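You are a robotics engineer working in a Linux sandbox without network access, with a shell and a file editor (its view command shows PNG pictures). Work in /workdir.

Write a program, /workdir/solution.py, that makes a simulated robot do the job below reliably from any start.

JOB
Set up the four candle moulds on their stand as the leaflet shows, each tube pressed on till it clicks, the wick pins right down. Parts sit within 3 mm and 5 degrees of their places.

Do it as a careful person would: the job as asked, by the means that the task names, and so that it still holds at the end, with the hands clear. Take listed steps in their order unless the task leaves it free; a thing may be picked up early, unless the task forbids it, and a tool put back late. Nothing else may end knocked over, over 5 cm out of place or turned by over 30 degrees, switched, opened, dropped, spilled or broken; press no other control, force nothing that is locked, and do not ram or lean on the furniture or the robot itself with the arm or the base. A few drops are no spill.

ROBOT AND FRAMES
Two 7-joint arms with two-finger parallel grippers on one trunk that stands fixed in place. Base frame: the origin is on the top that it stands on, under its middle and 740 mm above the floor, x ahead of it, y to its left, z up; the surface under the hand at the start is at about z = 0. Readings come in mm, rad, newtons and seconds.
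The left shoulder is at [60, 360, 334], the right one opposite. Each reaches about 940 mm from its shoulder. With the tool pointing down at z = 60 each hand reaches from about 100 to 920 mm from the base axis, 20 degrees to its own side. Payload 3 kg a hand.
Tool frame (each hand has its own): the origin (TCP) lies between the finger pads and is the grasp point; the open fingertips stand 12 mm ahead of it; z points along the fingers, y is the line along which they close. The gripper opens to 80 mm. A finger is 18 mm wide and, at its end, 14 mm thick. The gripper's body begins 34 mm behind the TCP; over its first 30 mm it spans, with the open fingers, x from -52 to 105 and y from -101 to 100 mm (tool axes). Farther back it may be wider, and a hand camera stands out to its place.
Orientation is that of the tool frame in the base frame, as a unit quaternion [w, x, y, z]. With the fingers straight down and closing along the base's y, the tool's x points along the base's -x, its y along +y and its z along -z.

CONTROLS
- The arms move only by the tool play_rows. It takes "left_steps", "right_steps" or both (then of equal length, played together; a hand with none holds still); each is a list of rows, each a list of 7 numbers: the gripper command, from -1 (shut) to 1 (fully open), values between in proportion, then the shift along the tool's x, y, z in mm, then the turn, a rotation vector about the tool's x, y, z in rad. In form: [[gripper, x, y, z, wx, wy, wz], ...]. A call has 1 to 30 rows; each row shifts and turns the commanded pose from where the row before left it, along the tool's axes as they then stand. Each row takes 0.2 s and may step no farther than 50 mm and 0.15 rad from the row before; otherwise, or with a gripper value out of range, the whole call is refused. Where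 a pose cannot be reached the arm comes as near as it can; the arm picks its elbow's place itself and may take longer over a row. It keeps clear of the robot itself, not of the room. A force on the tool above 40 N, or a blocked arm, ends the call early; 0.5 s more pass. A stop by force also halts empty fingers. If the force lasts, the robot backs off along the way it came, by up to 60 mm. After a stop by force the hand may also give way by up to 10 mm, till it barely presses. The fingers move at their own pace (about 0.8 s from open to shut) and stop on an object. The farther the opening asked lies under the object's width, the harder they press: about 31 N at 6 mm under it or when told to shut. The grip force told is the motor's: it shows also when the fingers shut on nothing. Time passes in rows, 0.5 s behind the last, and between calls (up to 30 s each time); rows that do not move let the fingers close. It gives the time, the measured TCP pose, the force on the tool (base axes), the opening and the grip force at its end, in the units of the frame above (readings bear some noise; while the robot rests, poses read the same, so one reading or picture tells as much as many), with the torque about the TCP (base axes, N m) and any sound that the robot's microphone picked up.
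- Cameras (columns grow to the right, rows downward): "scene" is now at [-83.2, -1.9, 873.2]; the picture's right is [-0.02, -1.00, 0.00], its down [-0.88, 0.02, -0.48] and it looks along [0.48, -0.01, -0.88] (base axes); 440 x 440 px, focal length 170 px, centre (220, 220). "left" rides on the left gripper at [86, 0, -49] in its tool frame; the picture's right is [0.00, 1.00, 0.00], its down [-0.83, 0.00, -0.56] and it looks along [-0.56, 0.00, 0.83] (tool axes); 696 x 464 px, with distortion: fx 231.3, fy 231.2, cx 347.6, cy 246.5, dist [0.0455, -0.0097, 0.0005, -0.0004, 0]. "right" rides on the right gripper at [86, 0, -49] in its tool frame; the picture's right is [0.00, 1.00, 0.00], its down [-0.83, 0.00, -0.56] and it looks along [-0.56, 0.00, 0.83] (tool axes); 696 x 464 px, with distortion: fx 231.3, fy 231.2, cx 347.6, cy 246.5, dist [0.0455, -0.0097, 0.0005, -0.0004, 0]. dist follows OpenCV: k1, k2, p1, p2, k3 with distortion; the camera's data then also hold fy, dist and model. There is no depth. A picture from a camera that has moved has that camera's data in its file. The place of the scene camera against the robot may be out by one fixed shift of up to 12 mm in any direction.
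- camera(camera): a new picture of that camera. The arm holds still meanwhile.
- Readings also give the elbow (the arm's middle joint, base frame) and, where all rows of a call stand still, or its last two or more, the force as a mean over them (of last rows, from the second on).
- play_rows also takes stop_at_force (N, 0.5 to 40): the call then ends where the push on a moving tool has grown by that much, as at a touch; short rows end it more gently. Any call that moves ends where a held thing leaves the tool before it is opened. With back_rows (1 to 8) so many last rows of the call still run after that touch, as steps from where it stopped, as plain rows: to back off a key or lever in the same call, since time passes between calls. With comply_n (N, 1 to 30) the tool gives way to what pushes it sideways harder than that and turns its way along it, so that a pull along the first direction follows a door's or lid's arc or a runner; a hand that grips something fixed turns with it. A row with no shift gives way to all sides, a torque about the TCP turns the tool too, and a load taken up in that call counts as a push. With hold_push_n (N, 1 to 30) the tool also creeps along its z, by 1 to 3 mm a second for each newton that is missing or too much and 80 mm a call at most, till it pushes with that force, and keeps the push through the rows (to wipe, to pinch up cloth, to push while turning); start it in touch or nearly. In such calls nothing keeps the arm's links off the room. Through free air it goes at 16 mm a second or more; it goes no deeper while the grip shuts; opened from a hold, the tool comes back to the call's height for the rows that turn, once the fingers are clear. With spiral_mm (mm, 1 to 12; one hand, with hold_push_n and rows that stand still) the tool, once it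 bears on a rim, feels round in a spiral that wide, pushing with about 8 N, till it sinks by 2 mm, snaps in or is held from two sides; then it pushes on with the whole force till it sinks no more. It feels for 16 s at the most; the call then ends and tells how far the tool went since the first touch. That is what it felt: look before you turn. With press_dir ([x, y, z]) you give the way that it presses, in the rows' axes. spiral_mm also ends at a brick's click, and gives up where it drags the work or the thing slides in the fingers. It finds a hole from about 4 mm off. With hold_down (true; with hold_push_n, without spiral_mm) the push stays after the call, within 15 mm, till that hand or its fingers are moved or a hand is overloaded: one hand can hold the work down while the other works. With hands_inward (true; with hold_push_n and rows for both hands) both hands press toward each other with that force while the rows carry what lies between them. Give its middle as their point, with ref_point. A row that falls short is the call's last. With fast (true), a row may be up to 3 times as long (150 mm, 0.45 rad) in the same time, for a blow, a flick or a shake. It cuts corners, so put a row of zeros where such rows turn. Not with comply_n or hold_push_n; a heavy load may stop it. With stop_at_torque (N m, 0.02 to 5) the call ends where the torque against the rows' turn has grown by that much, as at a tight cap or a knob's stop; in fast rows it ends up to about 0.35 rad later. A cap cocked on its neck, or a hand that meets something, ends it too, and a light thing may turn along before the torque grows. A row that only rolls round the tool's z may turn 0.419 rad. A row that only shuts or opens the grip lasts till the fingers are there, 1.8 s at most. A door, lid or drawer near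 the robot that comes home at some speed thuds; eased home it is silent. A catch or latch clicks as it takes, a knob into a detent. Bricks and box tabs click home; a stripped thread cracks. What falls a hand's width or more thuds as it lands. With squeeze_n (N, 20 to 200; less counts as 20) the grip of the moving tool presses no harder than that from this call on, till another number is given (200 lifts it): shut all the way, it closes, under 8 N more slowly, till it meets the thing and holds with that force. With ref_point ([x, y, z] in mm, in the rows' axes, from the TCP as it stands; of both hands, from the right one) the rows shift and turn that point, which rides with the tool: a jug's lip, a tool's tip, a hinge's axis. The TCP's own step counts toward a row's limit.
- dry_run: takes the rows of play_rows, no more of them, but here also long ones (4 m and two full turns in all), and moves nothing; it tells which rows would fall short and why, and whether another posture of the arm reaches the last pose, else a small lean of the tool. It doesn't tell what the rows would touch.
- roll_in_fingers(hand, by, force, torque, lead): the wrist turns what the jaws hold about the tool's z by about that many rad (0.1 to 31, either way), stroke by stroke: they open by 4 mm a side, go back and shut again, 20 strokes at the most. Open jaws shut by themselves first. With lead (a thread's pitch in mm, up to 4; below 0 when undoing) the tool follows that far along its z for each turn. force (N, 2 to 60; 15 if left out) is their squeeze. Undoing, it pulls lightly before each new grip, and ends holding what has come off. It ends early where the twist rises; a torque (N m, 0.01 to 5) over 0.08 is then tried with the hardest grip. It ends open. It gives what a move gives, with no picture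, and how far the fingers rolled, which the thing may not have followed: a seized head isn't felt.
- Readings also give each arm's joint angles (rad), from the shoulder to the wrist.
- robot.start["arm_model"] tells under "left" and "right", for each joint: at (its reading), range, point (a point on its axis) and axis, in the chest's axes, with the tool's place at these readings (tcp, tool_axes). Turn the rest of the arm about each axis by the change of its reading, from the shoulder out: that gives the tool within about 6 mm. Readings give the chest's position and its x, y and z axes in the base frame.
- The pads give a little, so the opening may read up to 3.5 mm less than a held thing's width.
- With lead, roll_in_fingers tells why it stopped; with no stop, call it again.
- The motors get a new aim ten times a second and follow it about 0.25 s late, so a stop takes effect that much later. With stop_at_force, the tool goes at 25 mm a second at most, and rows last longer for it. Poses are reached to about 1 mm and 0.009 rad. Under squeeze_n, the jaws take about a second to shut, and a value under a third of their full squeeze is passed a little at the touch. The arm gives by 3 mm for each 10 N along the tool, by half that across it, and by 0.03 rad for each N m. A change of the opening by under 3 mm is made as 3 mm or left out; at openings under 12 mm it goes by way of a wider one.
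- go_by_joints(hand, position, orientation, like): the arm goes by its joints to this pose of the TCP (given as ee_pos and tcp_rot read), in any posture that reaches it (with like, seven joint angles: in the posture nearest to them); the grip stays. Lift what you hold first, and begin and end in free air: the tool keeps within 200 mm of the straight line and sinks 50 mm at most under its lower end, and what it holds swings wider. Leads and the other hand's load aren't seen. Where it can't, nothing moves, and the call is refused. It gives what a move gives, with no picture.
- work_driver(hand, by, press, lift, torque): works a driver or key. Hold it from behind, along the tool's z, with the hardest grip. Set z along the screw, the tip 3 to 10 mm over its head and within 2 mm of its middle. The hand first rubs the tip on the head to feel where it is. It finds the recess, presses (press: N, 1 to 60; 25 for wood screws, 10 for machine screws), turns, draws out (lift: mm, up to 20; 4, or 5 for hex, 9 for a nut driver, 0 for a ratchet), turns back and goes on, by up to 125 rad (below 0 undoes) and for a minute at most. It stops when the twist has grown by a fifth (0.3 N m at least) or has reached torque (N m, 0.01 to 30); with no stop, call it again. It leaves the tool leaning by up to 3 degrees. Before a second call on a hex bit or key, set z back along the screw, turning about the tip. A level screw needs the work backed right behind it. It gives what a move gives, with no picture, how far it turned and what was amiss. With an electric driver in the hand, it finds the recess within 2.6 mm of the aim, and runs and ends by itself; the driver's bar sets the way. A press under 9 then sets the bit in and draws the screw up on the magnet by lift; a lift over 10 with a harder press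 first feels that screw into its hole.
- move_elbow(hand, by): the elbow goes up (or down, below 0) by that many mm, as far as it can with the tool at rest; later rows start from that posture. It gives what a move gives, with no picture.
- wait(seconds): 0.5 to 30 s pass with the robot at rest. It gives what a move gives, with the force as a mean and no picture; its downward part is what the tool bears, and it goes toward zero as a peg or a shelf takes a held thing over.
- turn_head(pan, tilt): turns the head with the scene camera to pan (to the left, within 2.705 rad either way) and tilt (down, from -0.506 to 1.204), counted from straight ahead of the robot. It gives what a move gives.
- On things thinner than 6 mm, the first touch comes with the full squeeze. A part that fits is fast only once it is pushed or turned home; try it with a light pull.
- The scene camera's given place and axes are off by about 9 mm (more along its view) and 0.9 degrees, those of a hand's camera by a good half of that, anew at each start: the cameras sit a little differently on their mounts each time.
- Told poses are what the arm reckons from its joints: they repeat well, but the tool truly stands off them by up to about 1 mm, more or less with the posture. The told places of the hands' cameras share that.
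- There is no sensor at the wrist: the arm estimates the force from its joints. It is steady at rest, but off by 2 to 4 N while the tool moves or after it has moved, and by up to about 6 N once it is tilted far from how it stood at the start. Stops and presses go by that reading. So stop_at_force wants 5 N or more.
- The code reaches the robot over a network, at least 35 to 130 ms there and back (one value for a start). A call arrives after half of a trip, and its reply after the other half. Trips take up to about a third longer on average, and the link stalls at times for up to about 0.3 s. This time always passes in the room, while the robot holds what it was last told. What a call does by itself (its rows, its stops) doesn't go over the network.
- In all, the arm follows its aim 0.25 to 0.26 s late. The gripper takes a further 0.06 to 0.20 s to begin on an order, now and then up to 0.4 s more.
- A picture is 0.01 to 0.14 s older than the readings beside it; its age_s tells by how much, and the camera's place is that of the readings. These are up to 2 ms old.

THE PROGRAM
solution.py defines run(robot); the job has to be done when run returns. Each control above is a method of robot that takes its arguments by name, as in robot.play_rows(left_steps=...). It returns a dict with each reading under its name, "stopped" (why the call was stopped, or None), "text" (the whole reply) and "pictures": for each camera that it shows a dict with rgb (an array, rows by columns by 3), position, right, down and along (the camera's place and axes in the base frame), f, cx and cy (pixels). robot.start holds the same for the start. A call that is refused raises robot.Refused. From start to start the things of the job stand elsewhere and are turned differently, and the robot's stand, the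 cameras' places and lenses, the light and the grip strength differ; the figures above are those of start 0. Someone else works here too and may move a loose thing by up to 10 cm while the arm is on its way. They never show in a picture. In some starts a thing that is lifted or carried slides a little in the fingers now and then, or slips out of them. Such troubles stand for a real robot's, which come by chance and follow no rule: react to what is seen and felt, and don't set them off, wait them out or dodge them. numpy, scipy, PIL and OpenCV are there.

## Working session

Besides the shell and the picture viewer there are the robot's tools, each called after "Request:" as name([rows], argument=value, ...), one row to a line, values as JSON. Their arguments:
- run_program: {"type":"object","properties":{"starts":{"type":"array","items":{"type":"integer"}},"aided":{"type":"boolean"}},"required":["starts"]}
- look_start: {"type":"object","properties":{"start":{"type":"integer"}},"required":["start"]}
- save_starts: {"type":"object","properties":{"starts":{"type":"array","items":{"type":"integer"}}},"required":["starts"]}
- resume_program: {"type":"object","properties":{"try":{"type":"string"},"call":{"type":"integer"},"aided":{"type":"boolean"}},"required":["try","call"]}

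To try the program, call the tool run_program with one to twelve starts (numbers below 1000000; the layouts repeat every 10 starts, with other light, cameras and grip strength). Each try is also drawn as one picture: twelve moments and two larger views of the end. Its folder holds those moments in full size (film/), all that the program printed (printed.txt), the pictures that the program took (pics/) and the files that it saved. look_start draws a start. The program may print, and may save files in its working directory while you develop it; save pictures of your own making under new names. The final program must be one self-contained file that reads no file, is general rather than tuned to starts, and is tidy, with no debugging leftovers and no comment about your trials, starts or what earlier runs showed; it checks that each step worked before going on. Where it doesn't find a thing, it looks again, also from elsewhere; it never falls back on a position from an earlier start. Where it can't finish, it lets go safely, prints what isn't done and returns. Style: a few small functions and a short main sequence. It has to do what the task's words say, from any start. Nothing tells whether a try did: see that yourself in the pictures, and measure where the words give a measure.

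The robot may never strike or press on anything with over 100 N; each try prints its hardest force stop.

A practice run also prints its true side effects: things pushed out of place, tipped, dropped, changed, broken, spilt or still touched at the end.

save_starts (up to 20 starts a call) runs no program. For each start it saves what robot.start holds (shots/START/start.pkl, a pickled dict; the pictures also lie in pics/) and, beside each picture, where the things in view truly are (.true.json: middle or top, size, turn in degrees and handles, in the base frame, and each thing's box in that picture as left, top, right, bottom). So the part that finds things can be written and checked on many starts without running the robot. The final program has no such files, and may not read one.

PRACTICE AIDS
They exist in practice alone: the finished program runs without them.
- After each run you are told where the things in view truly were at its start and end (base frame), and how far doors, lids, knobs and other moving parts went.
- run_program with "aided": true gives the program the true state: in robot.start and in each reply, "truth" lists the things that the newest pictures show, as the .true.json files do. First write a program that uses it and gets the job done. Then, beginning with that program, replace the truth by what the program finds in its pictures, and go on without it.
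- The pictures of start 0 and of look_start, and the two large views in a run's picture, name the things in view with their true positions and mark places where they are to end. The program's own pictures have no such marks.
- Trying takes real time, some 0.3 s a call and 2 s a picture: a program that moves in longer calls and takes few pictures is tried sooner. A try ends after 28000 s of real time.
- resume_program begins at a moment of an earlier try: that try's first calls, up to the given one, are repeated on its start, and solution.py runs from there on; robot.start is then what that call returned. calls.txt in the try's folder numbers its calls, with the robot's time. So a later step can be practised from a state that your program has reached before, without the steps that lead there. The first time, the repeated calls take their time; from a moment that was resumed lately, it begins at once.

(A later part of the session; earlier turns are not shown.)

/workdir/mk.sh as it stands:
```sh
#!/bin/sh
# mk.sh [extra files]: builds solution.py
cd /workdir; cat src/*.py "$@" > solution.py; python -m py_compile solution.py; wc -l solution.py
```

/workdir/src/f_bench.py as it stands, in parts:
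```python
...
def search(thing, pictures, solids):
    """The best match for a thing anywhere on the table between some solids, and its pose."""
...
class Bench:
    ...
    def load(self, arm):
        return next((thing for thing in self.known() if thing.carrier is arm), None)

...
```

```bash
cd /workdir; cat src/h_moves.py
```

```text
# ---------------------------------------------------------------- handling

HOVER = 40           # the height over a grasp from which the hand takes its last look
TOUCH, FIRM = 8, 34  # N


def locate(bench, thing, picture, last):
    """Takes a close look at a thing on the table, which has to show in the last one, and follows what has moved."""
    if thing in bench.follow([picture]):
        thing.put(match(thing, thing.pose, [picture])[1])
    elif last or in_view(thing, [picture], 0.7):
        if thing is not bench.block:
            thing.put(None)
        raise NotDone(f"the {thing.name} was not seen")


def locate_stand(bench, picture):
    """Takes a close look at the stand, as far as it shows past the parts on it."""
    stand = bench.stand
    picture = picture.without(part.points[part.edges[:, 2] < 30] for part in bench.parts if part.carrier is stand)
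    pose, agreement = fit(stand.edges, flat(stand.pose), [picture], (2, 2, 1, 0.15, 0.15, 1), (5, 3, 2))
    if agreement > SURE:
        stand.put(pose)
    elif agreement < SURE / 2 and in_view(stand, [picture], 0.15):
        raise NotDone("the stand was not seen")


def shut(grasp):
    arm, part = grasp.arm, grasp.part
    if not 0.7 * grasp.width - 2 < arm.grip(0) < grasp.width + 4:
        raise NotDone(f"the {part.name} was not gripped")
    part.put(arm.pose @ inv(grasp.tool), arm)


def take(bench, way):
    """Picks a part up, unless things have moved since the way was planned; tells whether it did."""
    arm, part, tool = way.grasp.arm, way.grasp.part, way.grasp.tool
    planned, like = bench.solids(), inv(part.pose) @ way.start
    arm.grip(way.grasp.opening)
    bench.travel(arm, way.start @ tool, least=look_height(part))
    for last in (False, True):
        if part.carrier is not bench.stand:
            locate(bench, part.carrier or part, arm.snap(), last)
        if max(length(between(way.start, part.pose @ like)), *length((bench.solids() - planned)[:, :2])) > 6:
            return False
        arm.go(raised(part.pose @ like @ tool, HOVER))
    part.place = part.place @ like
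    part.source = copy.copy(part)
    part.put(None)
    arm.go(part.source.pose @ tool, stop_at_force=10)
    shut(way.grasp)
    arm.go(raised(arm.pose, 45 if part.kind == "pin" else 20), step=10)
    return True


def hand_over(bench, first):
    """Passes a fallen part, which has turned straight in the first grasp, to the other hand; gives that one's grasp."""
    giver, taker, fallen = first.arm, bench.other(first.arm), first.part
    second = Grasp(taker, fallen.part, fallen.cross)
    roll = -fallen.cross / 2 if fallen.kind == "foot" else 0
    meeting = level(440, 0, 430, -90 * taker.side) @ downward(90) @ level(yaw=roll)
    offer = meeting @ inv(fallen.lie @ second.tool) @ level(yaw=-first.yaw) @ first.tool
    bench.park(giver)
    giver.sweep(offer)
    taker.grip(second.opening)
    taker.sweep(meeting @ level(z=-HOVER))
    taker.go(meeting, stop_at_force=10)
    shut(second)
    fallen.put(None)
    giver.grip(first.opening)
    giver.go(offer @ level(z=-HOVER))
    bench.park(giver)
    bench.park(taker)
    return second


def weigh_up(part, picture):
    """Sees how a part sits in the fingers, in which it may have slid down and tipped."""
    tool, slides = inv(part.place), range(0, 21 if part.kind == "tube" else 9, 4)
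    poses = [raised(part.pose, -slide) for slide in slides]
    if part.kind == "pin":
        tip, rest = part.edges[part.edges[:, 2] == 0], part.edges[part.edges[:, 2] > 0]
        pose, _ = best(fit(rest, pose, [picture], (3, 1, 3, 1, 0, 0), (5, 3, 2), pivot=tool) for pose in poses)
        pose, _ = fit(tip, pose, [picture], (0, 0, 0, 0, 10, 0), (14, 5, 2), pivot=tool)
    else:
        fits = [refine(part, pose, [picture], (1, 0.5, 1, 0.5, 1, 1), 8, pivot=tool) for pose in poses]
        pose, _ = best((pose, agreement - min(0.02 * length(between(part.pose, pose)[:3]), 0.2))
                       for pose, agreement in fits)
    part.put(pose, part.carrier)


def seat_of(bench, part, picture):
    """The part's seat as a close picture shows it; a pin's is found by the holes of the bar."""
    if part.kind == "pin":
        picture = picture.without(pin.points[pin.edges[:, 2] > 120] for pin in bench.pins if pin.carrier is bench.stand)
        bar, _ = fit(bench.bar.edges, flat(bench.bar.pose, SEATS["bar"]), [picture], (1, 2, 0, 0, 0, 0.5), (4, 3, 2))
        seat = bar @ inv(bench.bar.seat) @ part.seat
    else:
        locate_stand(bench, picture)
        seat = bench.stand.pose @ part.seat
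    return flat(seat, seat[2, 3])


def aim(bench, part, like):
    """The tool's pose at which the part in its fingers is in its seat."""
    picture = part.carrier.snap()
    weigh_up(part, picture)
    return seat_of(bench, part, picture.without([part.points])) @ like @ inv(part.place)


def lower(arm, goal):
    """Goes down till it touches; tells how far above the goal that is."""
    arm.move(raised(goal, -7), step=5, stop_at_force=TOUCH)
    return arm.pose[2, 3] - goal[2, 3]


def feel(arm):
    """Feels round for the opening, pushing lightly downward."""
    arm.stay(hold_push_n=TOUCH, spiral_mm=4, press_dir=(-arm.pose[2, :3]).tolist())


def press(arm):
    """Presses down harder and harder till it clicks; tells whether it did."""
    for _ in range(16):
        if arm.clicked or arm.read("force")[2] > FIRM:
            break
        arm.play(arm.rows([arm.pose, raised(arm.pose, -1.5)]))
    arm.play(arm.rows([arm.pose, raised(arm.pose, 0.3 * max(arm.read("force")[2] - 3, 0))]))
    return arm.clicked


def insert(bench, way):
    """Carries the part in hand to the stand and lets it down into its seat; a pin may slide the last of the way."""
    arm, part = way.grasp.arm, way.grasp.part
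    depth, like = DEPTHS[part.kind], inv(bench.stand.pose @ part.seat) @ way.goal
    nearly, goal = 21 if part.kind == "pin" else min(depth - 2, 6), way.goal @ inv(part.place)
    # A bar would hide the stand, and a pin's tip shows best against the plain wood between two holes.
    aside = {"bar": (0, 90, 0), "pin": (-36 * np.sign(part.seat[0, 3]), 0, 0)}.get(part.kind, (0, 0, 0))
    lookout = level(*bench.stand.pose[:3, :3] @ aside)
    bench.travel(arm, lookout @ goal, least=goal[2, 3] + depth + 22)
    for _ in range(4):
        goal = aim(bench, part, like)
        arm.go(lookout @ raised(goal, depth + 12))
        goal = aim(bench, part, like)
        arm.go(raised(goal, depth + 12))
        arm.clicked = False
        if lower(arm, goal) > nearly:
            if part.kind != "pin":
                feel(arm)
            lower(arm, at_height(arm.pose, goal[2, 3]))
        if (arm.clicked or arm.pose[2, 3] - goal[2, 3] < nearly) and (part.kind != "tube" or press(arm)):
            return
        arm.go(at_height(arm.pose, goal[2, 3] + depth + 22), step=20)
        arm.go(lookout @ arm.pose)
    raise NotDone(f"the {part.name} did not go in")


def set_down(bench, part, pose):
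    """Lowers the part in hand to a pose on the table or, feeling its way from higher up, in a hole."""
    arm = part.carrier
    bench.travel(arm, pose @ inv(part.place), least=TIPS[part.kind] + 60)
    if not isinstance(part, Fallen):
        weigh_up(part, arm.snap())
    goal = pose @ inv(part.place)
    arm.go(raised(goal, 15) if pose[2, 3] < 1 else at_height(goal, arm.pose[2, 3]))
    if lower(arm, goal) > 6:
        raise NotDone(f"the {part.name} could not be set down")


def release(grasp, pose, carrier=None):
    """Opens the fingers, which leaves the part at that pose, and goes up."""
    grasp.arm.grip(grasp.opening)
    grasp.part.put(pose, carrier)
    grasp.arm.go(raised(grasp.arm.pose, HOVER + 10))


def seated(bench, part, picture):
    """Whether a part shows in its seat; if it is stuck on the way there, that is noted as its pose."""
    seat = seat_of(bench, part, picture)
    edges = part.edges[part.edges[:, 2] > (120 if part.kind == "pin" else 5)]
    slack = (2, 1, 3, 0, 0, 0) if part.kind == "pin" else (1, 1, 2, 2, 2, 2)
    pose, agreement = best(fit(edges, raised(seat, height), [picture], slack, (6, 3, 2)) for height in range(0, 21, 4))
    if agreement < SURE:
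        part.put(None)
        raise NotDone(f"the {part.name} does not show in its seat")
    part.put(flat(pose, max(pose[2, 3], seat[2, 3])), bench.stand)
    if agreement < CERTAIN or length(moved(pose, edges[:, :3]) - moved(seat, edges[:, :3])).max() > 4:
        return False
    part.put(bench.stand.pose @ part.seat, bench.stand)
    return True


def deliver(bench, way):
    """Takes the part in hand to the end of its way and leaves it there."""
    part = way.grasp.part
    if way.aside:
        set_down(bench, part, way.goal)
        release(way.grasp, flat(part.pose))
    else:
        insert(bench, way)
        release(way.grasp, bench.stand.pose @ part.seat, bench.stand)
        part.done = part.kind == "tube" or seated(bench, part, way.grasp.arm.snap())


def let_go(bench, arm):
    """Puts what a hand still holds back where it was, or else down where it is, then opens and lifts the hand."""
    part = bench.load(arm)
    try:
        if part and arm.holding():
            set_down(bench, part, part.source.pose)
    except NotDone:
        if arm.holding():
            lower(arm, raised(arm.pose, -part.points[:, 2].min()))
    if part:
        part.put(None)
    arm.grip(arm.read("width") + PLAY)
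    arm.move(at_height(arm.pose, max(arm.pose[2, 3], 300)))
```

```bash
cd /workdir; ./mk.sh; grep -n -i -E "truth|open\(|pickle|trace|debug|import os" solution.py; python -m pyflakes solution.py 2>/dev/null; awk 'length>120' solution.py | wc -l; tail -5 solution.py
```

```text
1226 solution.py
0
            print(f"Trouble: {trouble}.")
    with suppress(NotDone, robot.Refused):
        withdraw(bench)
    left = [part.name for part in bench.parts if not part.done]
    print(f"Not set up: {', '.join(left)}." if left else "All four moulds are set up.")
```

Request:
run_program(starts=[160,161,162,163,164,165,166,167,168,169])

```text
start 160: the program ran to its end; ended at 685 s after 578 calls; force stops 0; side effects: none; picture: runs/043_start160/film.png
truly, at the start (base frame, mm): candle mould stand middle [322.0, 34.0, 70.0], turned -88.0 degrees; round foot middle [466.0, 178.0, 13.0], turned -63.0 degrees; square foot middle [297.0, 291.0, 13.0], turned -84.0 degrees; hexagonal foot middle [345.0, 366.0, 13.0], turned -77.0 degrees; oval foot middle [412.0, 369.0, 13.0], turned -86.0 degrees; wick bar middle [203.0, 129.0, 7.0], turned -95.0 degrees; wick pin middle [564.0, 365.0, 77.0], turned -122.0 degrees; wick pin middle [543.0, 331.0, 77.0], turned -122.0 degrees; wick pin middle [522.0, 296.0, 77.0], turned -122.0 degrees; wick pin middle [501.0, 262.0, 77.0], turned -122.0 degrees; round tube middle [192.0, -282.0, 40.0], turned -105.0 degrees; square tube middle [365.0, -338.0, 40.0], turned -111.0 degrees; hexagonal tube middle [227.0, -177.0, 40.0], turned -87.0 degrees; oval tube middle [246.0, -287.0, 40.0], turned -84.0 degrees; leaflet middle [552.0, -106.0, 133.0], turned -89.0 degrees; pin block middle [531.0, 313.0,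 25.0], turned -122.0 degrees
truly, at the end (base frame, mm): candle mould stand middle [322.0, 34.0, 70.0], turned -88.0 degrees; round foot middle [318.0, 142.0, 24.0], turned -177.0 degrees; square foot middle [320.0, 70.0, 24.0], turned 92.0 degrees; hexagonal foot middle [323.0, -2.0, 24.0], turned -148.0 degrees; oval foot middle [326.0, -74.0, 24.0], turned -87.0 degrees; wick bar middle [321.0, 33.0, 129.0], turned -88.0 degrees; wick pin middle [325.0, -75.0, 83.0], turned 92.0 degrees; wick pin middle [323.0, -3.0, 84.0], turned -88.0 degrees; wick pin middle [320.0, 70.0, 83.0], turned -87.0 degrees; round tube middle [318.0, 142.0, 67.0], turned -175.0 degrees; square tube middle [320.0, 70.0, 67.0], turned 2.0 degrees; hexagonal tube middle [323.0, -2.0, 67.0], turned -148.0 degrees; oval tube middle [326.0, -74.0, 67.0], turned -88.0 degrees
All four moulds are set up.

start 161: the program ran to its end; ended at 731 s after 604 calls; force stops 0; side effects: none; picture: runs/043_start161/film.png
truly, at the start (base frame, mm): candle mould stand middle [301.0, 39.0, 70.0], turned -98.0 degrees; round foot middle [363.0, 272.0, 13.0], turned -105.0 degrees; square foot middle [257.0, 264.0, 13.0], turned -95.0 degrees; hexagonal foot middle [352.0, 385.0, 13.0], turned -109.0 degrees; oval foot middle [255.0, 397.0, 13.0], turned -107.0 degrees; wick pin middle [471.0, 410.0, 77.0], turned -87.0 degrees; wick pin middle [473.0, 370.0, 77.0], turned -88.0 degrees; wick pin middle [475.0, 330.0, 77.0], turned -87.0 degrees; wick pin middle [477.0, 290.0, 77.0], turned -87.0 degrees; round tube middle [146.0, -242.0, 40.0], turned -71.0 degrees; square tube middle [452.0, -275.0, 40.0], turned -98.0 degrees; hexagonal tube middle [276.0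, -227.0, 40.0], turned -103.0 degrees; oval tube middle [365.0, -220.0, 40.0], turned -113.0 degrees; leaflet middle [588.0, 21.0, 133.0], turned -76.0 degrees; pin block middle [473.0, 349.0, 25.0], turned -87.0 degrees
truly, at the end (base frame, mm): candle mould stand middle [301.0, 39.0, 70.0], turned -98.0 degrees; round foot middle [316.0, 146.0, 24.0], turned -176.0 degrees; square foot middle [306.0, 75.0, 24.0], turned 83.0 degrees; hexagonal foot middle [297.0, 3.0, 24.0], turned 142.0 degrees; oval foot middle [286.0, -68.0, 24.0], turned -99.0 degrees; wick bar middle [301.0, 40.0, 129.0], turned -98.0 degrees; wick pin middle [286.0, -67.0, 84.0], turned -98.0 degrees; wick pin middle [296.0, 5.0, 84.0], turned -115.0 degrees; wick pin middle [306.0, 76.0, 84.0], turned -97.0 degrees; round tube middle [316.0, 146.0, 67.0], turned -160.0 degrees; square tube middle [306.0, 75.0, 67.0], turned -7.0 degrees; hexagonal tube middle [297.0, 3.0, 67.0], turned -157.0 degrees; oval tube middle [286.0, -68.0, 67.0], turned -98.0 degrees
Trouble: a part slipped out of the left hand.
All four moulds are set up.

start 162: the program ran to its end; ended at 623 s after 564 calls; force stops 0; side effects: none; picture: runs/043_start162/film.png
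truly, at the start (base frame, mm): candle mould stand middle [307.0, 25.0, 70.0], turned -87.0 degrees; round foot middle [351.0, 264.0, 13.0], turned -104.0 degrees; hexagonal foot middle [347.0, 364.0, 13.0], turned -76.0 degrees; wick pin middle [477.0, 359.0, 77.0], turned -103.0 degrees; wick pin middle [468.0, 320.0, 77.0], turned -103.0 degrees; wick pin middle [459.0, 281.0, 77.0], turned -103.0 degrees; wick pin middle [450.0, 242.0, 77.0], turned -103.0 degrees; round tube middle [207.0, -250.0, 40.0], turned -121.0 degrees; square tube middle [368.0, -354.0, 40.0], turned -84.0 degrees; hexagonal tube middle [296.0, -221.0, 40.0], turned -96.0 degrees; oval tube middle [372.0, -269.0, 40.0], turned -61.0 degrees; leaflet middle [584.0, -72.0, 133.0], turned -76.0 degrees; pin block middle [463.0, 300.0, 25.0], turned -103.0 degrees
truly, at the end (base frame, mm): candle mould stand middle [307.0, 25.0, 70.0], turned -87.0 degrees; round foot middle [300.0, 133.0, 24.0], turned -77.0 degrees; square foot middle [305.0, 61.0, 24.0], turned -87.0 degrees; hexagonal foot middle [309.0, -12.0, 24.0], turned -87.0 degrees; oval foot middle [313.0, -83.0, 24.0], turned -87.0 degrees; wick bar middle [307.0, 25.0, 129.0], turned -87.0 degrees; wick pin middle [313.0, -83.0, 84.0], turned -87.0 degrees; wick pin middle [309.0, -11.0, 83.0], turned -87.0 degrees; wick pin middle [305.0, 61.0, 83.0], turned -87.0 degrees; round tube middle [300.0, 133.0, 67.0], turned 138.0 degrees; square tube middle [305.0, 61.0, 67.0], turned 3.0 degrees; hexagonal tube middle [309.0, -12.0, 67.0], turned -27.0 degrees; oval tube middle [313.0, -83.0, 67.0], turned 94.0 degrees
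All four moulds are set up.

start 163: the program ran to its end; ended at 672 s after 611 calls; force stops 0; side effects: none; picture: runs/043_start163/film.png
truly, at the start (base frame, mm): candle mould stand middle [295.0, 4.0, 70.0], turned -84.0 degrees; round foot middle [367.0, 261.0, 13.0], turned -105.0 degrees; square foot middle [231.0, 233.0, 13.0], turned -66.0 degrees; hexagonal foot middle [368.0, 382.0, 13.0], turned -125.0 degrees; oval foot middle [267.0, 342.0, 13.0], turned -117.0 degrees; wick bar middle [168.0, -20.0, 7.0], turned -80.0 degrees; wick pin middle [461.0, 369.0, 77.0], turned -55.0 degrees; wick pin middle [483.0, 336.0, 77.0], turned -55.0 degrees; wick pin middle [506.0, 303.0, 77.0], turned -55.0 degrees; wick pin middle [529.0, 270.0, 77.0], turned -55.0 degrees; round tube middle [226.0, -276.0, 40.0], turned -111.0 degrees; square tube middle [348.0, -346.0, 40.0], turned -98.0 degrees; hexagonal tube middle [309.0, -253.0, 40.0], turned -91.0 degrees; oval tube middle [378.0, -249.0, 40.0], turned -95.0 degrees; leaflet middle [578.0, -11.0, 133.0], turned -108.0 degrees; pin block middle [495.0, 318.0, 25.0], turned -55.0 degrees
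truly, at the end (base frame, mm): candle mould stand middle [295.0, 4.0, 70.0], turned -84.0 degrees; round foot middle [285.0, 112.0, 24.0], turned -134.0 degrees; square foot middle [291.0, 40.0, 24.0], turned -84.0 degrees; hexagonal foot middle [298.0, -31.0, 24.0], turned 156.0 degrees; oval foot middle [306.0, -103.0, 24.0], turned -84.0 degrees; wick bar middle [295.0, 5.0, 129.0], turned 95.0 degrees; wick pin middle [291.0, 41.0, 84.0], turned -84.0 degrees; wick pin middle [298.0, -31.0, 84.0], turned -84.0 degrees; wick pin middle [305.0, -103.0, 84.0], turned -99.0 degrees; round tube middle [285.0, 112.0, 67.0], turned -155.0 degrees; square tube middle [291.0, 40.0, 67.0], turned 6.0 degrees; hexagonal tube middle [298.0, -31.0, 67.0], turned -144.0 degrees; oval tube middle [306.0, -103.0, 67.0], turned -84.0 degrees
All four moulds are set up.

start 164: the program ran to its end; ended at 810 s after 801 calls; force stops 0; side effects: none; picture: runs/043_start164/film.png
truly, at the start (base frame, mm): candle mould stand middle [292.0, 49.0, 70.0], turned -92.0 degrees; round foot middle [376.0, 285.0, 13.0], turned -74.0 degrees; square foot middle [152.0, 247.0, 13.0], turned -124.0 degrees; hexagonal foot middle [423.0, 365.0, 13.0], turned -100.0 degrees; oval foot middle [190.0, 341.0, 13.0], turned -83.0 degrees; wick bar middle [186.0, 11.0, 7.0], turned -86.0 degrees; wick pin middle [530.0, 406.0, 77.0], turned -100.0 degrees; wick pin middle [523.0, 367.0, 77.0], turned -100.0 degrees; wick pin middle [516.0, 327.0, 77.0], turned -100.0 degrees; wick pin middle [509.0, 288.0, 77.0], turned -100.0 degrees; round tube middle [170.0, -292.0, 40.0], turned -113.0 degrees; square tube middle [438.0, -239.0, 40.0], turned -126.0 degrees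; hexagonal tube middle [259.0, -184.0, 40.0], turned -79.0 degrees; oval tube middle [443.0, -153.0, 40.0], turned -126.0 degrees; hexagonal candle middle [660.0, -380.0, 41.0], turned -90.0 degrees; square candle middle [660.0, -460.0, 41.0], turned -70.0 degrees
truly, at the end (base frame, mm): candle mould stand middle [292.0, 49.0, 70.0], turned -92.0 degrees; round foot middle [295.0, 157.0, 24.0], turned -38.0 degrees; square foot middle [293.0, 85.0, 24.0], turned 178.0 degrees; hexagonal foot middle [291.0, 13.0, 24.0], turned -152.0 degrees; oval foot middle [289.0, -58.0, 24.0], turned -91.0 degrees; wick bar middle [292.0, 50.0, 129.0], turned 88.0 degrees; wick pin middle [290.0, -58.0, 84.0], turned -91.0 degrees; wick pin middle [292.0, 14.0, 84.0], turned -91.0 degrees; round tube middle [295.0, 157.0, 67.0], turned -177.0 degrees; square tube middle [293.0, 85.0, 67.0], turned -92.0 degrees; hexagonal tube middle [291.0, 13.0, 67.0], turned -92.0 degrees; oval tube middle [289.0, -58.0, 67.0], turned -92.0 degrees
All four moulds are set up.

start 165: the program ran to its end; ended at 686 s after 640 calls; force stops 0; side effects: none; picture: runs/043_start165/film.png
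truly, at the start (base frame, mm): candle mould stand middle [265.0, 39.0, 70.0], turned -94.0 degrees; round foot middle [311.0, 288.0, 13.0], turned -92.0 degrees; square foot middle [222.0, 287.0, 13.0], turned -72.0 degrees; hexagonal foot middle [314.0, 397.0, 13.0], turned -74.0 degrees; wick bar middle [141.0, 56.0, 7.0], turned -97.0 degrees; wick pin middle [451.0, 377.0, 77.0], turned -104.0 degrees; wick pin middle [442.0, 339.0, 77.0], turned -104.0 degrees; wick pin middle [432.0, 300.0, 77.0], turned -104.0 degrees; wick pin middle [423.0, 261.0, 77.0], turned -104.0 degrees; round tube middle [296.0, -308.0, 40.0], turned -107.0 degrees; square tube middle [409.0, -276.0, 40.0], turned -85.0 degrees; hexagonal tube middle [185.0, -210.0, 40.0], turned -123.0 degrees; oval tube middle [335.0, -206.0, 40.0], turned -84.0 degrees; leaflet middle [575.0, -87.0, 133.0], turned -90.0 degrees; pin block middle [436.0, 318.0, 25.0], turned -104.0 degrees
truly, at the end (base frame, mm): candle mould stand middle [265.0, 39.0, 70.0], turned -94.0 degrees; round foot middle [273.0, 147.0, 24.0], turned -87.0 degrees; square foot middle [268.0, 75.0, 24.0], turned -94.0 degrees; hexagonal foot middle [263.0, 3.0, 24.0], turned -154.0 degrees; oval foot middle [258.0, -68.0, 24.0], turned -94.0 degrees; wick bar middle [265.0, 40.0, 129.0], turned -94.0 degrees; wick pin middle [258.0, -67.0, 84.0], turned 176.0 degrees; wick pin middle [263.0, 4.0, 84.0], turned -94.0 degrees; round tube middle [273.0, 147.0, 67.0], turned 173.0 degrees; square tube middle [268.0, 75.0, 67.0], turned -4.0 degrees; hexagonal tube middle [263.0, 3.0, 67.0], turned -34.0 degrees; oval tube middle [258.0, -68.0, 67.0], turned -94.0 degrees
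All four moulds are set up.

start 166: the program ran to its end; ended at 1462 s after 1234 calls; force stops 0; side effects: cm block tipped; picture: runs/043_start166/film.png
truly, at the start (base frame, mm): candle mould stand middle [257.0, 0.0, 70.0], turned -99.0 degrees; round foot middle [301.0, 253.0, 13.0], turned -77.0 degrees; square foot middle [223.0, 276.0, 13.0], turned -112.0 degrees; hexagonal foot middle [318.0, 345.0, 13.0], turned -85.0 degrees; oval foot middle [145.0, 243.0, 13.0], turned -59.0 degrees; wick bar middle [133.0, -51.0, 7.0], turned -94.0 degrees; wick pin middle [405.0, 385.0, 77.0], turned -65.0 degrees; wick pin middle [422.0, 349.0, 77.0], turned -65.0 degrees; wick pin middle [439.0, 313.0, 77.0], turned -65.0 degrees; wick pin middle [456.0, 277.0, 77.0], turned -65.0 degrees; round tube middle [186.0, -297.0, 40.0], turned -102.0 degrees; square tube middle [419.0, -338.0, 40.0], turned -119.0 degrees; hexagonal tube middle [233.0, -252.0, 40.0], turned -81.0 degrees; oval tube middle [406.0, -217.0, 40.0], turned -109.0 degrees; leaflet middle [575.0, -122.0, 133.0], turned -90.0 degrees; pin block middle [430.0, 330.0, 25.0], turned -65.0 degrees
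truly, at the end (base frame, mm): candle mould stand middle [257.0, 0.0, 70.0], turned -99.0 degrees; round foot middle [273.0, 106.0, 24.0], turned -64.0 degrees; square foot middle [263.0, 35.0, 24.0], turned 171.0 degrees; hexagonal foot middle [251.0, -35.0, 24.0], turned -98.0 degrees; oval foot middle [240.0, -107.0, 24.0], turned 81.0 degrees; wick bar middle [308.0, 232.0, 18.0], turned 140.0 degrees; wick pin middle [254.0, 436.0, 19.0], turned -99.0 degrees; wick pin middle [246.0, 394.0, 19.0], turned -97.0 degrees; wick pin middle [247.0, 354.0, 19.0], turned -96.0 degrees; wick pin middle [242.0, 313.0, 19.0], turned -95.0 degrees; round tube middle [273.0, 106.0, 67.0], turned 179.0 degrees; square tube middle [263.0, 35.0, 67.0], turned -99.0 degrees; hexagonal tube middle [251.0, -35.0, 67.0], turned -158.0 degrees; oval tube middle [240.0, -107.0, 67.0], turned -99.0 degrees
Trouble: the wick bar was not seen.
Trouble: the wick bar was not found.
Trouble: the wick bar was not found.
Trouble: the wick bar was not found.
Trouble: the wick bar was not found.
Trouble: the wick bar was not found.
Trouble: the wick bar was not found.
Trouble: the wick bar was not found.
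Not set up: wick bar, round mould's pin, square mould's pin, hexagonal mould's pin, oval mould's pin.

start 167: the program ran to its end; ended at 621 s after 563 calls; force stops 0; side effects: none; picture: runs/043_start167/film.png
truly, at the start (base frame, mm): candle mould stand middle [331.0, 21.0, 70.0], turned -94.0 degrees; round foot middle [373.0, 267.0, 13.0], turned -81.0 degrees; square foot middle [299.0, 264.0, 13.0], turned -57.0 degrees; hexagonal foot middle [370.0, 354.0, 13.0], turned -75.0 degrees; oval foot middle [252.0, 395.0, 13.0], turned -96.0 degrees; wick bar middle [213.0, 127.0, 7.0], turned -88.0 degrees; wick pin middle [455.0, 319.0, 77.0], turned -91.0 degrees; wick pin middle [455.0, 279.0, 77.0], turned -91.0 degrees; wick pin middle [454.0, 239.0, 77.0], turned -91.0 degrees; wick pin middle [453.0, 199.0, 77.0], turned -91.0 degrees; round tube middle [226.0, -329.0, 40.0], turned -97.0 degrees; square tube middle [349.0, -300.0, 40.0], turned -96.0 degrees; hexagonal tube middle [202.0, -243.0, 40.0], turned -116.0 degrees; oval tube middle [329.0, -208.0, 40.0], turned -96.0 degrees; leaflet middle [563.0, -93.0, 133.0], turned -106.0 degrees; pin block middle [453.0, 258.0, 25.0], turned -91.0 degrees
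truly, at the end (base frame, mm): candle mould stand middle [331.0, 21.0, 70.0], turned -94.0 degrees; round foot middle [338.0, 129.0, 24.0], turned 2.0 degrees; square foot middle [334.0, 57.0, 24.0], turned -94.0 degrees; hexagonal foot middle [328.0, -15.0, 24.0], turned -154.0 degrees; oval foot middle [325.0, -87.0, 24.0], turned -94.0 degrees; wick bar middle [331.0, 21.0, 129.0], turned -94.0 degrees; wick pin middle [324.0, -87.0, 83.0], turned -79.0 degrees; wick pin middle [329.0, -15.0, 83.0], turned -94.0 degrees; wick pin middle [333.0, 57.0, 83.0], turned -94.0 degrees; round tube middle [338.0, 129.0, 67.0], turned -131.0 degrees; square tube middle [334.0, 57.0, 67.0], turned -4.0 degrees; hexagonal tube middle [328.0, -15.0, 67.0], turned -94.0 degrees; oval tube middle [325.0, -87.0, 67.0], turned -94.0 degrees
All four moulds are set up.

start 168: the program ran to its end; ended at 767 s after 702 calls; force stops 0; side effects: none; picture: runs/043_start168/film.png
truly, at the start (base frame, mm): candle mould stand middle [294.0, 51.0, 70.0], turned -92.0 degrees; round foot middle [363.0, 297.0, 13.0], turned -97.0 degrees; square foot middle [283.0, 329.0, 13.0], turned -59.0 degrees; hexagonal foot middle [371.0, 418.0, 13.0], turned -85.0 degrees; oval foot middle [197.0, 369.0, 13.0], turned -102.0 degrees; wick bar middle [170.0, 40.0, 7.0], turned -77.0 degrees; wick pin middle [447.0, 410.0, 77.0], turned -55.0 degrees; wick pin middle [470.0, 378.0, 77.0], turned -55.0 degrees; wick pin middle [493.0, 345.0, 77.0], turned -55.0 degrees; wick pin middle [516.0, 312.0, 77.0], turned -55.0 degrees; round tube middle [236.0, -306.0, 40.0], turned -123.0 degrees; square tube middle [348.0, -299.0, 40.0], turned -69.0 degrees;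 hexagonal tube middle [196.0, -189.0, 40.0], turned -74.0 degrees; oval tube middle [305.0, -175.0, 40.0], turned -87.0 degrees; leaflet middle [573.0, -22.0, 133.0], turned -108.0 degrees; pin block middle [481.0, 360.0, 25.0], turned -55.0 degrees
truly, at the end (base frame, mm): candle mould stand middle [294.0, 51.0, 70.0], turned -92.0 degrees; round foot middle [298.0, 159.0, 24.0], turned -76.0 degrees; square foot middle [295.0, 87.0, 24.0], turned -92.0 degrees; hexagonal foot middle [293.0, 16.0, 24.0], turned -152.0 degrees; oval foot middle [291.0, -56.0, 24.0], turned -91.0 degrees; wick bar middle [295.0, 51.0, 129.0], turned -92.0 degrees; wick pin middle [296.0, 88.0, 83.0], turned -91.0 degrees; wick pin middle [293.0, 15.0, 83.0], turned -92.0 degrees; wick pin middle [291.0, -56.0, 83.0], turned -107.0 degrees; round tube middle [298.0, 159.0, 67.0], turned -166.0 degrees; square tube middle [295.0, 87.0, 67.0], turned -2.0 degrees; hexagonal tube middle [293.0, 16.0, 67.0], turned 28.0 degrees; oval tube middle [291.0, -56.0, 67.0], turned 88.0 degrees
Trouble: a part slipped out of the right hand.
All four moulds are set up.

start 169: the program ran to its end; ended at 581 s after 532 calls; force stops 0; side effects: none; picture: runs/043_start169/film.png
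truly, at the start (base frame, mm): candle mould stand middle [324.0, 18.0, 70.0], turned -80.0 degrees; round foot middle [467.0, 173.0, 13.0], turned -76.0 degrees; square foot middle [175.0, 228.0, 13.0], turned -66.0 degrees; hexagonal foot middle [382.0, 301.0, 13.0], turned -91.0 degrees; oval foot middle [287.0, 252.0, 13.0], turned -104.0 degrees; wick bar middle [158.0, -22.0, 7.0], turned -99.0 degrees; wick pin middle [518.0, 364.0, 77.0], turned -95.0 degrees; wick pin middle [515.0, 324.0, 77.0], turned -95.0 degrees; wick pin middle [511.0, 284.0, 77.0], turned -95.0 degrees; wick pin middle [507.0, 244.0, 77.0], turned -95.0 degrees; round tube middle [238.0, -352.0, 40.0], turned -106.0 degrees; square tube middle [350.0, -314.0, 40.0], turned -54.0 degrees; hexagonal tube middle [249.0, -223.0, 40.0], turned -64.0 degrees; oval tube middle [416.0, -216.0, 40.0], turned -79.0 degrees; leaflet middle [576.0, -138.0, 133.0], turned -95.0 degrees; pin block middle [512.0, 303.0, 25.0], turned -95.0 degrees
truly, at the end (base frame, mm): candle mould stand middle [324.0, 18.0, 70.0], turned -80.0 degrees; round foot middle [305.0, 124.0, 24.0], turned -104.0 degrees; square foot middle [318.0, 53.0, 24.0], turned -80.0 degrees; hexagonal foot middle [330.0, -18.0, 24.0], turned -140.0 degrees; oval foot middle [342.0, -88.0, 24.0], turned -80.0 degrees; wick bar middle [324.0, 18.0, 129.0], turned -80.0 degrees; wick pin middle [342.0, -88.0, 84.0], turned -80.0 degrees; wick pin middle [330.0, -18.0, 83.0], turned -80.0 degrees; wick pin middle [318.0, 53.0, 83.0], turned -80.0 degrees; round tube middle [305.0, 124.0, 67.0], turned 173.0 degrees; square tube middle [318.0, 53.0, 67.0], turned 100.0 degrees; hexagonal tube middle [330.0, -18.0, 67.0],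 turned -20.0 degrees; oval tube middle [342.0, -88.0, 67.0], turned -80.0 degrees
All four moulds are set up.
```

View /workdir/runs/043_start166/film.png

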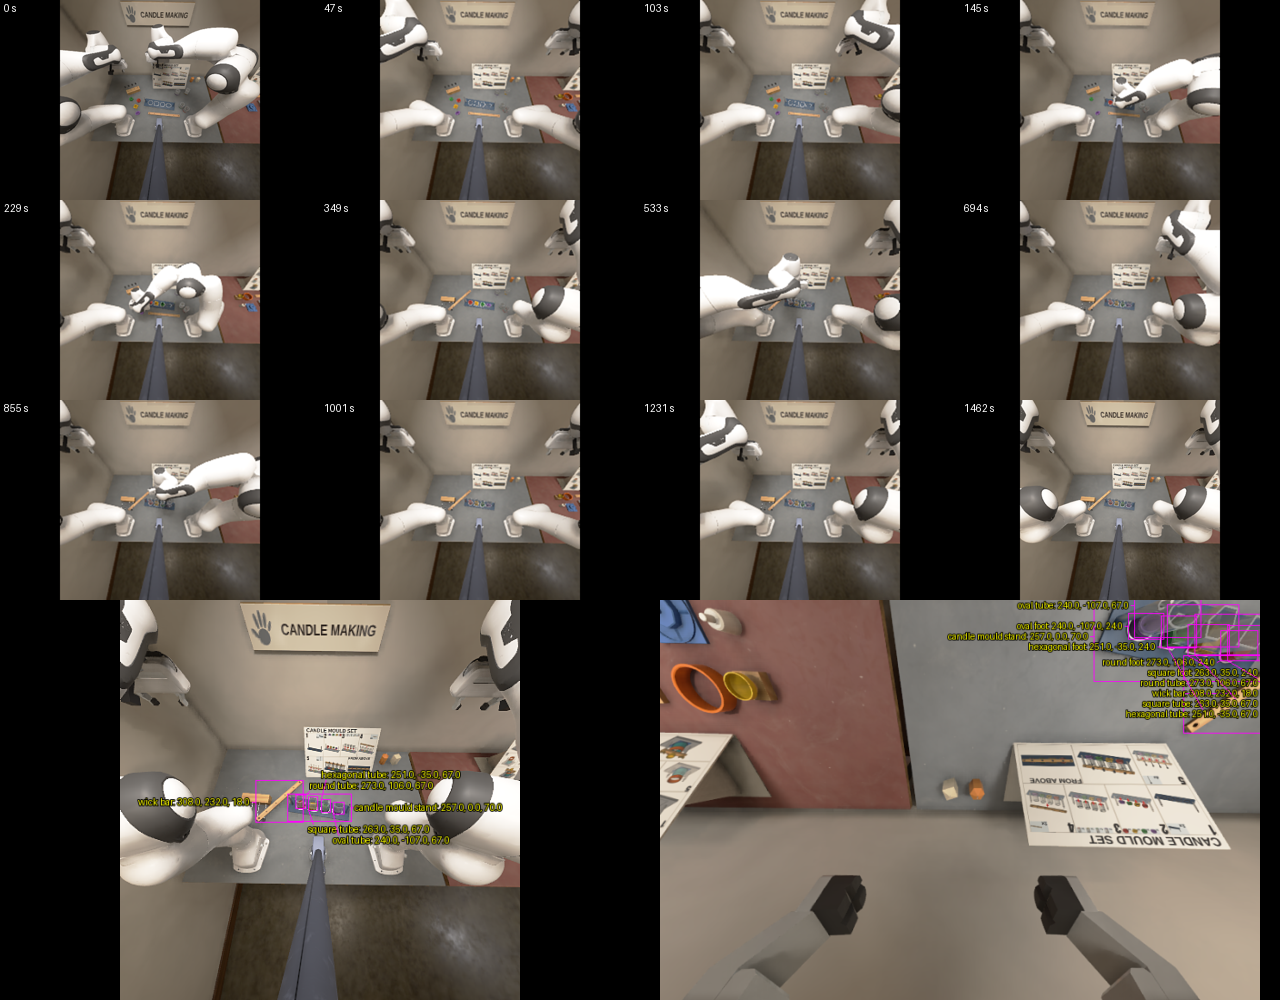

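```bash
cd /workdir/runs/043_start166; ls; ls pics | wc -l; ls film; head -5 calls.txt; wc -l calls.txt
```

```text
calls.txt
film
film.png
pics
printed.txt
solution.py
336
00_0s.png
01_47s.png
02_103s.png
03_145s.png
04_229s.png
05_349s.png
06_533s.png
07_694s.png
08_855s.png
09_1001s.png
10_1231s.png
11_1462s.png
1 0.8 s play_rows
2 1.6 s play_rows
3 2.5 s play_rows
4 3.3 s play_rows
5 4.1 s play_rows
1234 calls.txt
```

```bash
cd /workdir/runs/043_start166; awk '$2>225 && $2<352' calls.txt | awk '{printf "%s:%s:%s ", $1,$2,substr($4,1,6)} END{print ""}'; ls pics | grep png | sed -n 30,70p | tr '\n' ' '; cat /workdir/dev/trace.py
```

```text
222:225.4:move_e 223:226.2:play_r 224:227.4:play_r 225:227.5:camera 226:229.3:play_r 227:229.4:camera 228:230.6:play_r 229:232.9:play_r 230:234.4:play_r 231:235.8:play_r 232:237.2:play_r 233:239.0:play_r 234:240.8:play_r 235:240.9:camera 236:242.3:play_r 237:242.5:camera 238:243.5:play_r 239:245.2:play_r 240:246.2:play_r 241:247.2:play_r 242:247.3:camera 243:254.7:dry_ru 244:254.8:dry_ru 245:255.7:dry_ru 246:255.8:dry_ru 247:257.0:dry_ru 248:257.1:dry_ru 249:258.2:dry_ru 250:258.3:dry_ru 251:259.6:dry_ru 252:259.7:dry_ru 253:260.4:dry_ru 254:260.6:dry_ru 255:261.8:dry_ru 256:261.9:dry_ru 257:263.8:dry_ru 258:263.9:dry_ru 259:265.6:dry_ru 260:265.7:dry_ru 261:266.4:dry_ru 262:266.5:dry_ru 263:267.7:dry_ru 264:267.8:dry_ru 265:269.2:dry_ru 266:269.3:dry_ru 267:270.7:play_r 268:273.1:play_r 269:275.5:play_r 270:278.0:play_r 271:280.4:play_r 272:280.5:dry_ru 273:280.6:dry_ru 274:281.8:play_r 275:283.0:move_e 276:283.8:play_r 277:286.2:play_r 278:288.6:play_r 279:291.1:play_r 280:293.5:play_r 281:293.6:camera 282:295.4:play_r 283:295.5:camera 284:296.9:play_r 285:299.1:play_r 286:300.3:play_r 287:301.8:play_r 288:303.2:play_r 289:305.8:play_r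 290:308.4:play_r 291:311.1:play_r 292:311.2:camera 293:313.4:play_r 294:315.0:play_r 295:316.2:play_r 296:317.2:play_r 297:319.7:play_r 298:321.3:play_r 299:322.7:play_r 300:324.1:play_r 301:324.2:dry_ru 302:324.4:dry_ru 303:325.0:dry_ru 304:325.3:dry_ru 305:325.5:dry_ru 306:325.7:dry_ru 307:325.9:dry_ru 308:326.1:dry_ru 309:326.4:dry_ru 310:326.6:dry_ru 311:326.8:dry_ru 312:327.0:dry_ru 313:327.2:dry_ru 314:327.4:dry_ru 315:329.6:dry_ru 316:329.8:dry_ru 317:329.9:dry_ru 318:330.6:dry_ru 319:330.9:dry_ru 320:331.6:dry_ru 321:331.9:dry_ru 322:332.1:dry_ru 323:332.9:dry_ru 324:333.1:dry_ru 325:333.3:dry_ru 326:334.1:dry_ru 327:334.3:dry_ru 328:334.5:dry_ru 329:335.3:dry_ru 330:335.5:dry_ru 331:335.7:dry_ru 332:336.4:dry_ru 333:337.3:dry_ru 334:337.5:dry_ru 335:338.2:dry_ru 336:338.4:dry_ru 337:339.3:dry_ru 338:339.5:dry_ru 339:340.4:dry_ru 340:340.6:dry_ru 341:340.8:dry_ru 342:341.6:dry_ru 343:341.8:dry_ru 344:342.1:dry_ru 345:343.1:dry_ru 346:343.2:dry_ru 347:344.1:dry_ru 348:344.2:dry_ru 349:344.9:dry_ru 350:345.1:dry_ru 351:345.4:dry_ru 352:345.6:dry_ru 353:345.8:dry_ru 354:346.0:dry_ru 355:346.3:dry_ru 356:346.5:dry_ru 357:346.7:dry_ru 358:347.0:dry_ru 359:347.2:dry_ru 360:347.4:dry_ru 361:347.6:dry_ru 362:347.8:dry_ru 363:348.1:dry_ru 364:348.2:dry_ru 365:348.5:dry_ru 366:348.7:dry_ru 367:348.9:dry_ru 368:349.1:dry_ru 369:349.3:dry_ru 370:349.6:dry_ru 371:349.8:dry_ru 372:350.0:dry_ru 373:350.2:dry_ru 374:350.4:dry_ru 375:350.6:dry_ru 376:350.8:dry_ru 377:351.1:dry_ru 378:351.3:dry_ru 379:351.5:dry_ru 380:351.7:dry_ru 381:351.9:dry_ru 
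1077_right.png 1083_right.png 1087_right.png 108_right.png 1103_left.png 1106_left.png 1112_left.png 1115_left.png 1119_left.png 1133_right.png 1136_right.png 113_right.png 1142_right.png 1145_right.png 1149_right.png 1160_left.png 1166_left.png 1170_left.png 1181_right.png 1186_right.png 1190_right.png 1205_left.png 1208_left.png 120_right.png 1214_left.png 1217_left.png 1221_left.png 122_right.png 1235_right.png 1238_right.png 1244_right.png 1247_right.png 1251_right.png 1261_left.png 1266_left.png 1270_left.png 1280_right.png 1286_right.png 1290_right.png 133_right.png 135_right.png 

# ---- development tracer
import re, pickle, sys, functools, traceback, time
np.set_printoptions(precision=1, suppress=True, linewidth=200)
LOG = open('log.txt', 'w'); T = dict(t=0, depth=0, n=0, truth=None, calls=0, bench=None)
def log(*a): print(f"{T['t']:6.1f} #{T['calls']:<4d}" + ' ' * T['depth'], *a, file=LOG, flush=True)
def brief(x):
    if isinstance(x, Thing): return x.name
    if isinstance(x, Arm): return x.hand
    if isinstance(x, Grasp): return f'{x.arm.hand} {x.key[2:]}'
    if isinstance(x, Way):
        G = x.grasp; g = between(downward(), level(yaw=-yaw_of(G.tool)) @ G.tool)
        return f'<{G.part.name} {G.arm.hand} cost {x.cost:.0f} lean {-g[4]:.0f} shift {G.tool[0,3]:.0f} askew {yaw_of(G.tool):.0f} {brief(x.start @ G.tool)} -> {brief(x.goal @ G.tool)}{" ASIDE" * x.aside}>'
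    if isinstance(x, np.ndarray) and x.shape == (4, 4): return f'{x[:3, 3]}@{yaw_of(x):.1f}'
    if isinstance(x, (float, np.floating)): return f'{x:.2f}'
    if isinstance(x, (tuple, list)): return '(' + ', '.join(brief(v) for v in x[:6]) + ')'
    if isinstance(x, (Bench, Picture)): return ''
    return str(x)[:60]
def traced(f, args=True, skip=False):
    @functools.wraps(f)
    def g(*a, **k):
        if not skip: log(f.__name__, *(map(brief, a) if args else ()))
        T['depth'] += 1
        try: r = f(*a, **k)
        except Exception as e:
            T['depth'] -= 1
            if not getattr(e, 'told', 0): log('RAISED in', f.__name__, repr(e)); e.told = 1
            raise
        T['depth'] -= 1
        if r is not None: log(f.__name__, *(map(brief, a) if skip and args else ()), '=>', brief(r))
        return r
    return g
ELB = open('elbow.txt', 'w')
class Spy:
    def __init__(self, robot): self.robot, self.start, self.Refused = robot, robot.start, robot.Refused
    def __getattr__(self, name):
        def call(*a, **k):
            r = getattr(self.robot, name)(*a, **k); T['calls'] += 1; T['t'] = r.get('time_s', T['t'])
            if 'left the tool' in str(r.get('stopped')): log('LOSS', round(T['t'] - T.get('gt', 0), 1), 's after grip at', T.get('gp'), 'truth', [(t['name'], t['centre'], t['tilt']) for t in r.get('truth') or [] if t['tilt'] > 3])
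            if name == 'camera': T['shot'] = r['pictures'][k['camera']]; T['truth'] = r.get('truth')
            if 'left_elbow' in r:
                h = k.get('hand') or ('left' if 'left_steps' in k else 'right'); T['ey'] = max(T.get('ey', 0), r['left_elbow'][1], -r['right_elbow'][1])
                print(T['calls'], name, h, r[h + '_ee_pos'], r[h + '_elbow'], r[h + '_joint angles'], file=ELB, flush=True)
            odd = [l for l in r['text'].split('\n') if l and not l.startswith(('left', 'right', 'chest', 'head', 'time', 'stops so'))]
            if name == 'dry_run':
                if 'fall short' in r['text']: T.setdefault('dry', []).append(r['text'][0] + re.search(r'row (\d+)', r['text'])[1] + ('O' if 'other arm' in r['text'] else 'B' if "s body" in r['text'] else 'R'))
            elif name != 'camera' and (odd or T.get('loud')):
                h = 'left' if 'left_steps' in k else 'right'
                log('~', r[h + '_ee_pos'], r[h + '_force'], r[h + '_width'], *[o.split('(the readings')[0].split('; the commanded')[0].replace('the force on the tool changed by as much as was asked', 'touch') for o in odd])
            return r
        return call
_snap = Arm.snap
def snap(self):
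    p = _snap(self); d = dict(T['shot']); b = T['bench']
    d.update(truth=T['truth'], cam=self.hand, tool=self.pose, width=self.read('width'), mount=self.mount, poses={t.name: t.pose for t in b.things + b.known()}, carriers={t.name: brief(t.carrier) for t in b.things + b.known()})
    tag = sys._getframe(1).f_code.co_name; pickle.dump(d, open(f"p{T['n']:03d}_{self.hand}_{tag}.pkl", 'wb')); T['n'] += 1
    return p
Arm.snap = snap
FITS = open('fits.pkl', 'wb')
def spy_fit(f0):
    def g(x, pose, pictures, *a, **k):
        r = f0(x, pose, pictures, *a, **k); f = sys._getframe(1); who = f.f_code.co_name
        if who not in ('match', 'register', 'calibrate', '<genexpr>', 'refine', 'weigh_up') or (who == 'match' and sys._getframe(2).f_code.co_name == 'locate'):
            th = x if isinstance(x, Thing) else (T['bench'].bar if who == 'seat_of' else None) or f.f_locals.get('stand') or f.f_locals.get('thing') or f.f_locals.get('part'); name = th.name.replace('stand', 'candle mould stand') if th else ''
            tr = [(t['centre'], t['yaw'], t['tilt'], t['foot_top_z'][0]) for t in T['truth'] or [] if t['name'] == name or (name.endswith('pin') and t['name'] == 'wick pin' and length(np.array(t['centre'][:2]) - r[0][:2, 3]) < 15)]
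            log(f"fit{T['n'] - 1}", who, th and th.name, between(pose, r[0]), f'agree {r[1]:.2f}', brief(r[0]), *tr)
            pickle.dump((T['n'] - 1, name, getattr(x, 'edges', x), r[0]), FITS); FITS.flush()
        return r
    return g
fit, refine = spy_fit(fit), spy_fit(refine)
_weigh = weigh_up
def weigh_up(part, picture):
    q = part.pose; _weigh(part, picture); r = part.pose
    tr = [(t['centre'][:2], t['foot_top_z'][0], t['yaw'], t['tilt']) for t in T['truth'] or [] if t['name'] == part.name or (part.kind == 'pin' and t['name'] == 'wick pin' and length(np.array(t['centre'][:2]) - r[:2, 3]) < 20)]
    log(f"fit{T['n'] - 1} weigh", between(q, r), brief(r), *tr); pickle.dump((T['n'] - 1, part.name, part.edges, r), FITS); FITS.flush()
_go = Arm.go
def go(self, goal, **k):
    try: _go(self, goal, **k)
    except NotDone: log('GO FAILED', self.hand, brief(goal), between(goal, self.pose), self.read('joint angles'), self.read('force'), [l for l in self.reading['text'].split('\n') if 'reach' in l]); raise
    if sys._getframe(1).f_code.co_name == 'settle': T.setdefault('miss', []).append(between(goal, self.pose))
Arm.go = go
_init = Bench.__init__
def init(self, robot):
    _init(self, robot); T['bench'] = self
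    st = globals().get('STATE')
    if st is None: return
    by = {t.name: t for t in self.things}; T['calls'] = globals().get('CALL', st['calls'])
    for k, (place, c) in st['things'].items(): by[k].place, by[k].carrier = None if place is None else np.array(place), by.get(c); by[k].done = c == 'stand'
    for a, (m, o) in zip(self.arms, st['arms']): a.mount, a.opening = np.array(m), o
    for k, v in globals().get('FALLEN', {}).items(): by[k].fallen.put(np.array(v)); by[k].source = copy.copy(by[k].fallen)
    for k in globals().get('LOST', ()): by[k].source = copy.copy(by[k]); by[k].put(None); globals().pop('STATE', None)
Bench.__init__ = init
_put = Thing.put
def put(self, pose, carrier=None):
    who = sys._getframe(1).f_code.co_name
    if who == 'follow': log('MOVED', self.name, brief(self.pose), '->', brief(pose), f"{sys._getframe(1).f_locals['better']:.2f}")
    if who == 'find': log('FOUND', self.name, brief(pose), brief(carrier), [(f'{s:.2f}', l.name[:5], brief(c)) for s, _, c, l in sys._getframe(1).f_locals['found']])
    _put(self, pose, carrier)
Thing.put = put
_press = press
def press(*a):
    T['loud'] = 0
    try: return _press(*a)
    finally: T['loud'] = 0
for name in ('carry_out', 'withdraw', 'hand_over', 'deliver'): globals()[name] = traced(globals()[name])
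for name in ('lower', 'seated', 'press'): globals()[name] = traced(globals()[name], False, True)
_grip = Arm.grip
def grip(self, o):
    w = _grip(self, o)
    if o == 0: T['gt'], T['gp'] = T['t'], self.read('ee_pos')
    return w
Arm.grip = grip
Arm.swing = traced(Arm.swing)
Arm.grip = traced(Arm.grip, skip=True)
Bench.survey = traced(Bench.survey)
_carry = carry_out
def carry_out(bench, way):
    if any(p.done and p.name == globals().get('STOP') for p in bench.parts): raise SystemExit
    if T.get('dry'): log('DRY', len(T['dry']), dict(Counter(T.pop('dry'))))
    open(f"fallen_{T['calls']}.py", 'w').write('FALLEN = ' + repr({t.name: t.fallen.pose.tolist() for t in bench.parts if t.fallen and t.fallen.pose is not None}) + '\n') if any(isinstance(t, Fallen) for t in bench.known()) else 0
    st = dict(things={t.name: (None if t.place is None else t.place.tolist(), getattr(t.carrier, 'name', None)) for t in bench.things}, arms=[(a.mount.tolist(), a.opening) for a in bench.arms], calls=T['calls'])
    open(f"state_{T['calls']}.py", 'w').write('STATE = ' + repr(st) + '\n')
    return _carry(bench, way)
_survey, _withdraw = Bench.survey, withdraw
def survey(self):
    if globals().pop('STATE', None) is None: _survey(self)
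Bench.survey = survey
def withdraw(bench):
    if 'STATE' not in globals(): _withdraw(bench)
_run = run
def run(robot):
    try: _run(Spy(robot))
    except SystemExit: pass
    except Exception: log(traceback.format_exc()); print(traceback.format_exc()[-600:])
    log('END', time.process_time(), 'elbow y', T.get('ey'))
```

```bash
cd /workdir/runs/043_start166; ls pics | grep png | sort -n | awk -F_ '$1>240 && $1<460' | tr '\n' ' '; python - <<'E'
import cv2,glob,json,numpy as np,re
fs=sorted(glob.glob('pics/*.png'),key=lambda f:int(re.search(r'/(\d+)_',f)[1]))
fs=[f for f in fs if 270<int(re.search(r'/(\d+)_',f)[1])<700][:4]
ims=[]
for f in fs:
    j=json.load(open(f.replace('.png','.json'))); print(f,j['position'],j['along'])
    im=cv2.imread(f); cv2.putText(im,f,(5,20),0,.6,(0,255,255),2); ims.append(im)
cv2.imwrite('/workdir/v/a.png',np.vstack([np.hstack(ims[:2]),np.hstack(ims[2:4])]))
E
```

```text
254_right.png 257_right.png 265_right.png 268_right.png 273_right.png 315_left.png 317_left.png 327_left.png 441_right.png 443_right.png 452_right.png 454_right.png pics/273_right.png [254.5, -9.5, 99.3] [-0.1155, -0.7986, -0.5906]
pics/315_left.png [138.7, -4.2, 235.7] [0.0523, 0.6905, -0.7214]
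pics/317_left.png [136.9, -4.2, 89.0] [0.0491, 0.6964, -0.716]
pics/327_left.png [352.3, 207.5, 211.7] [0.4908, -0.4868, -0.7227]
```

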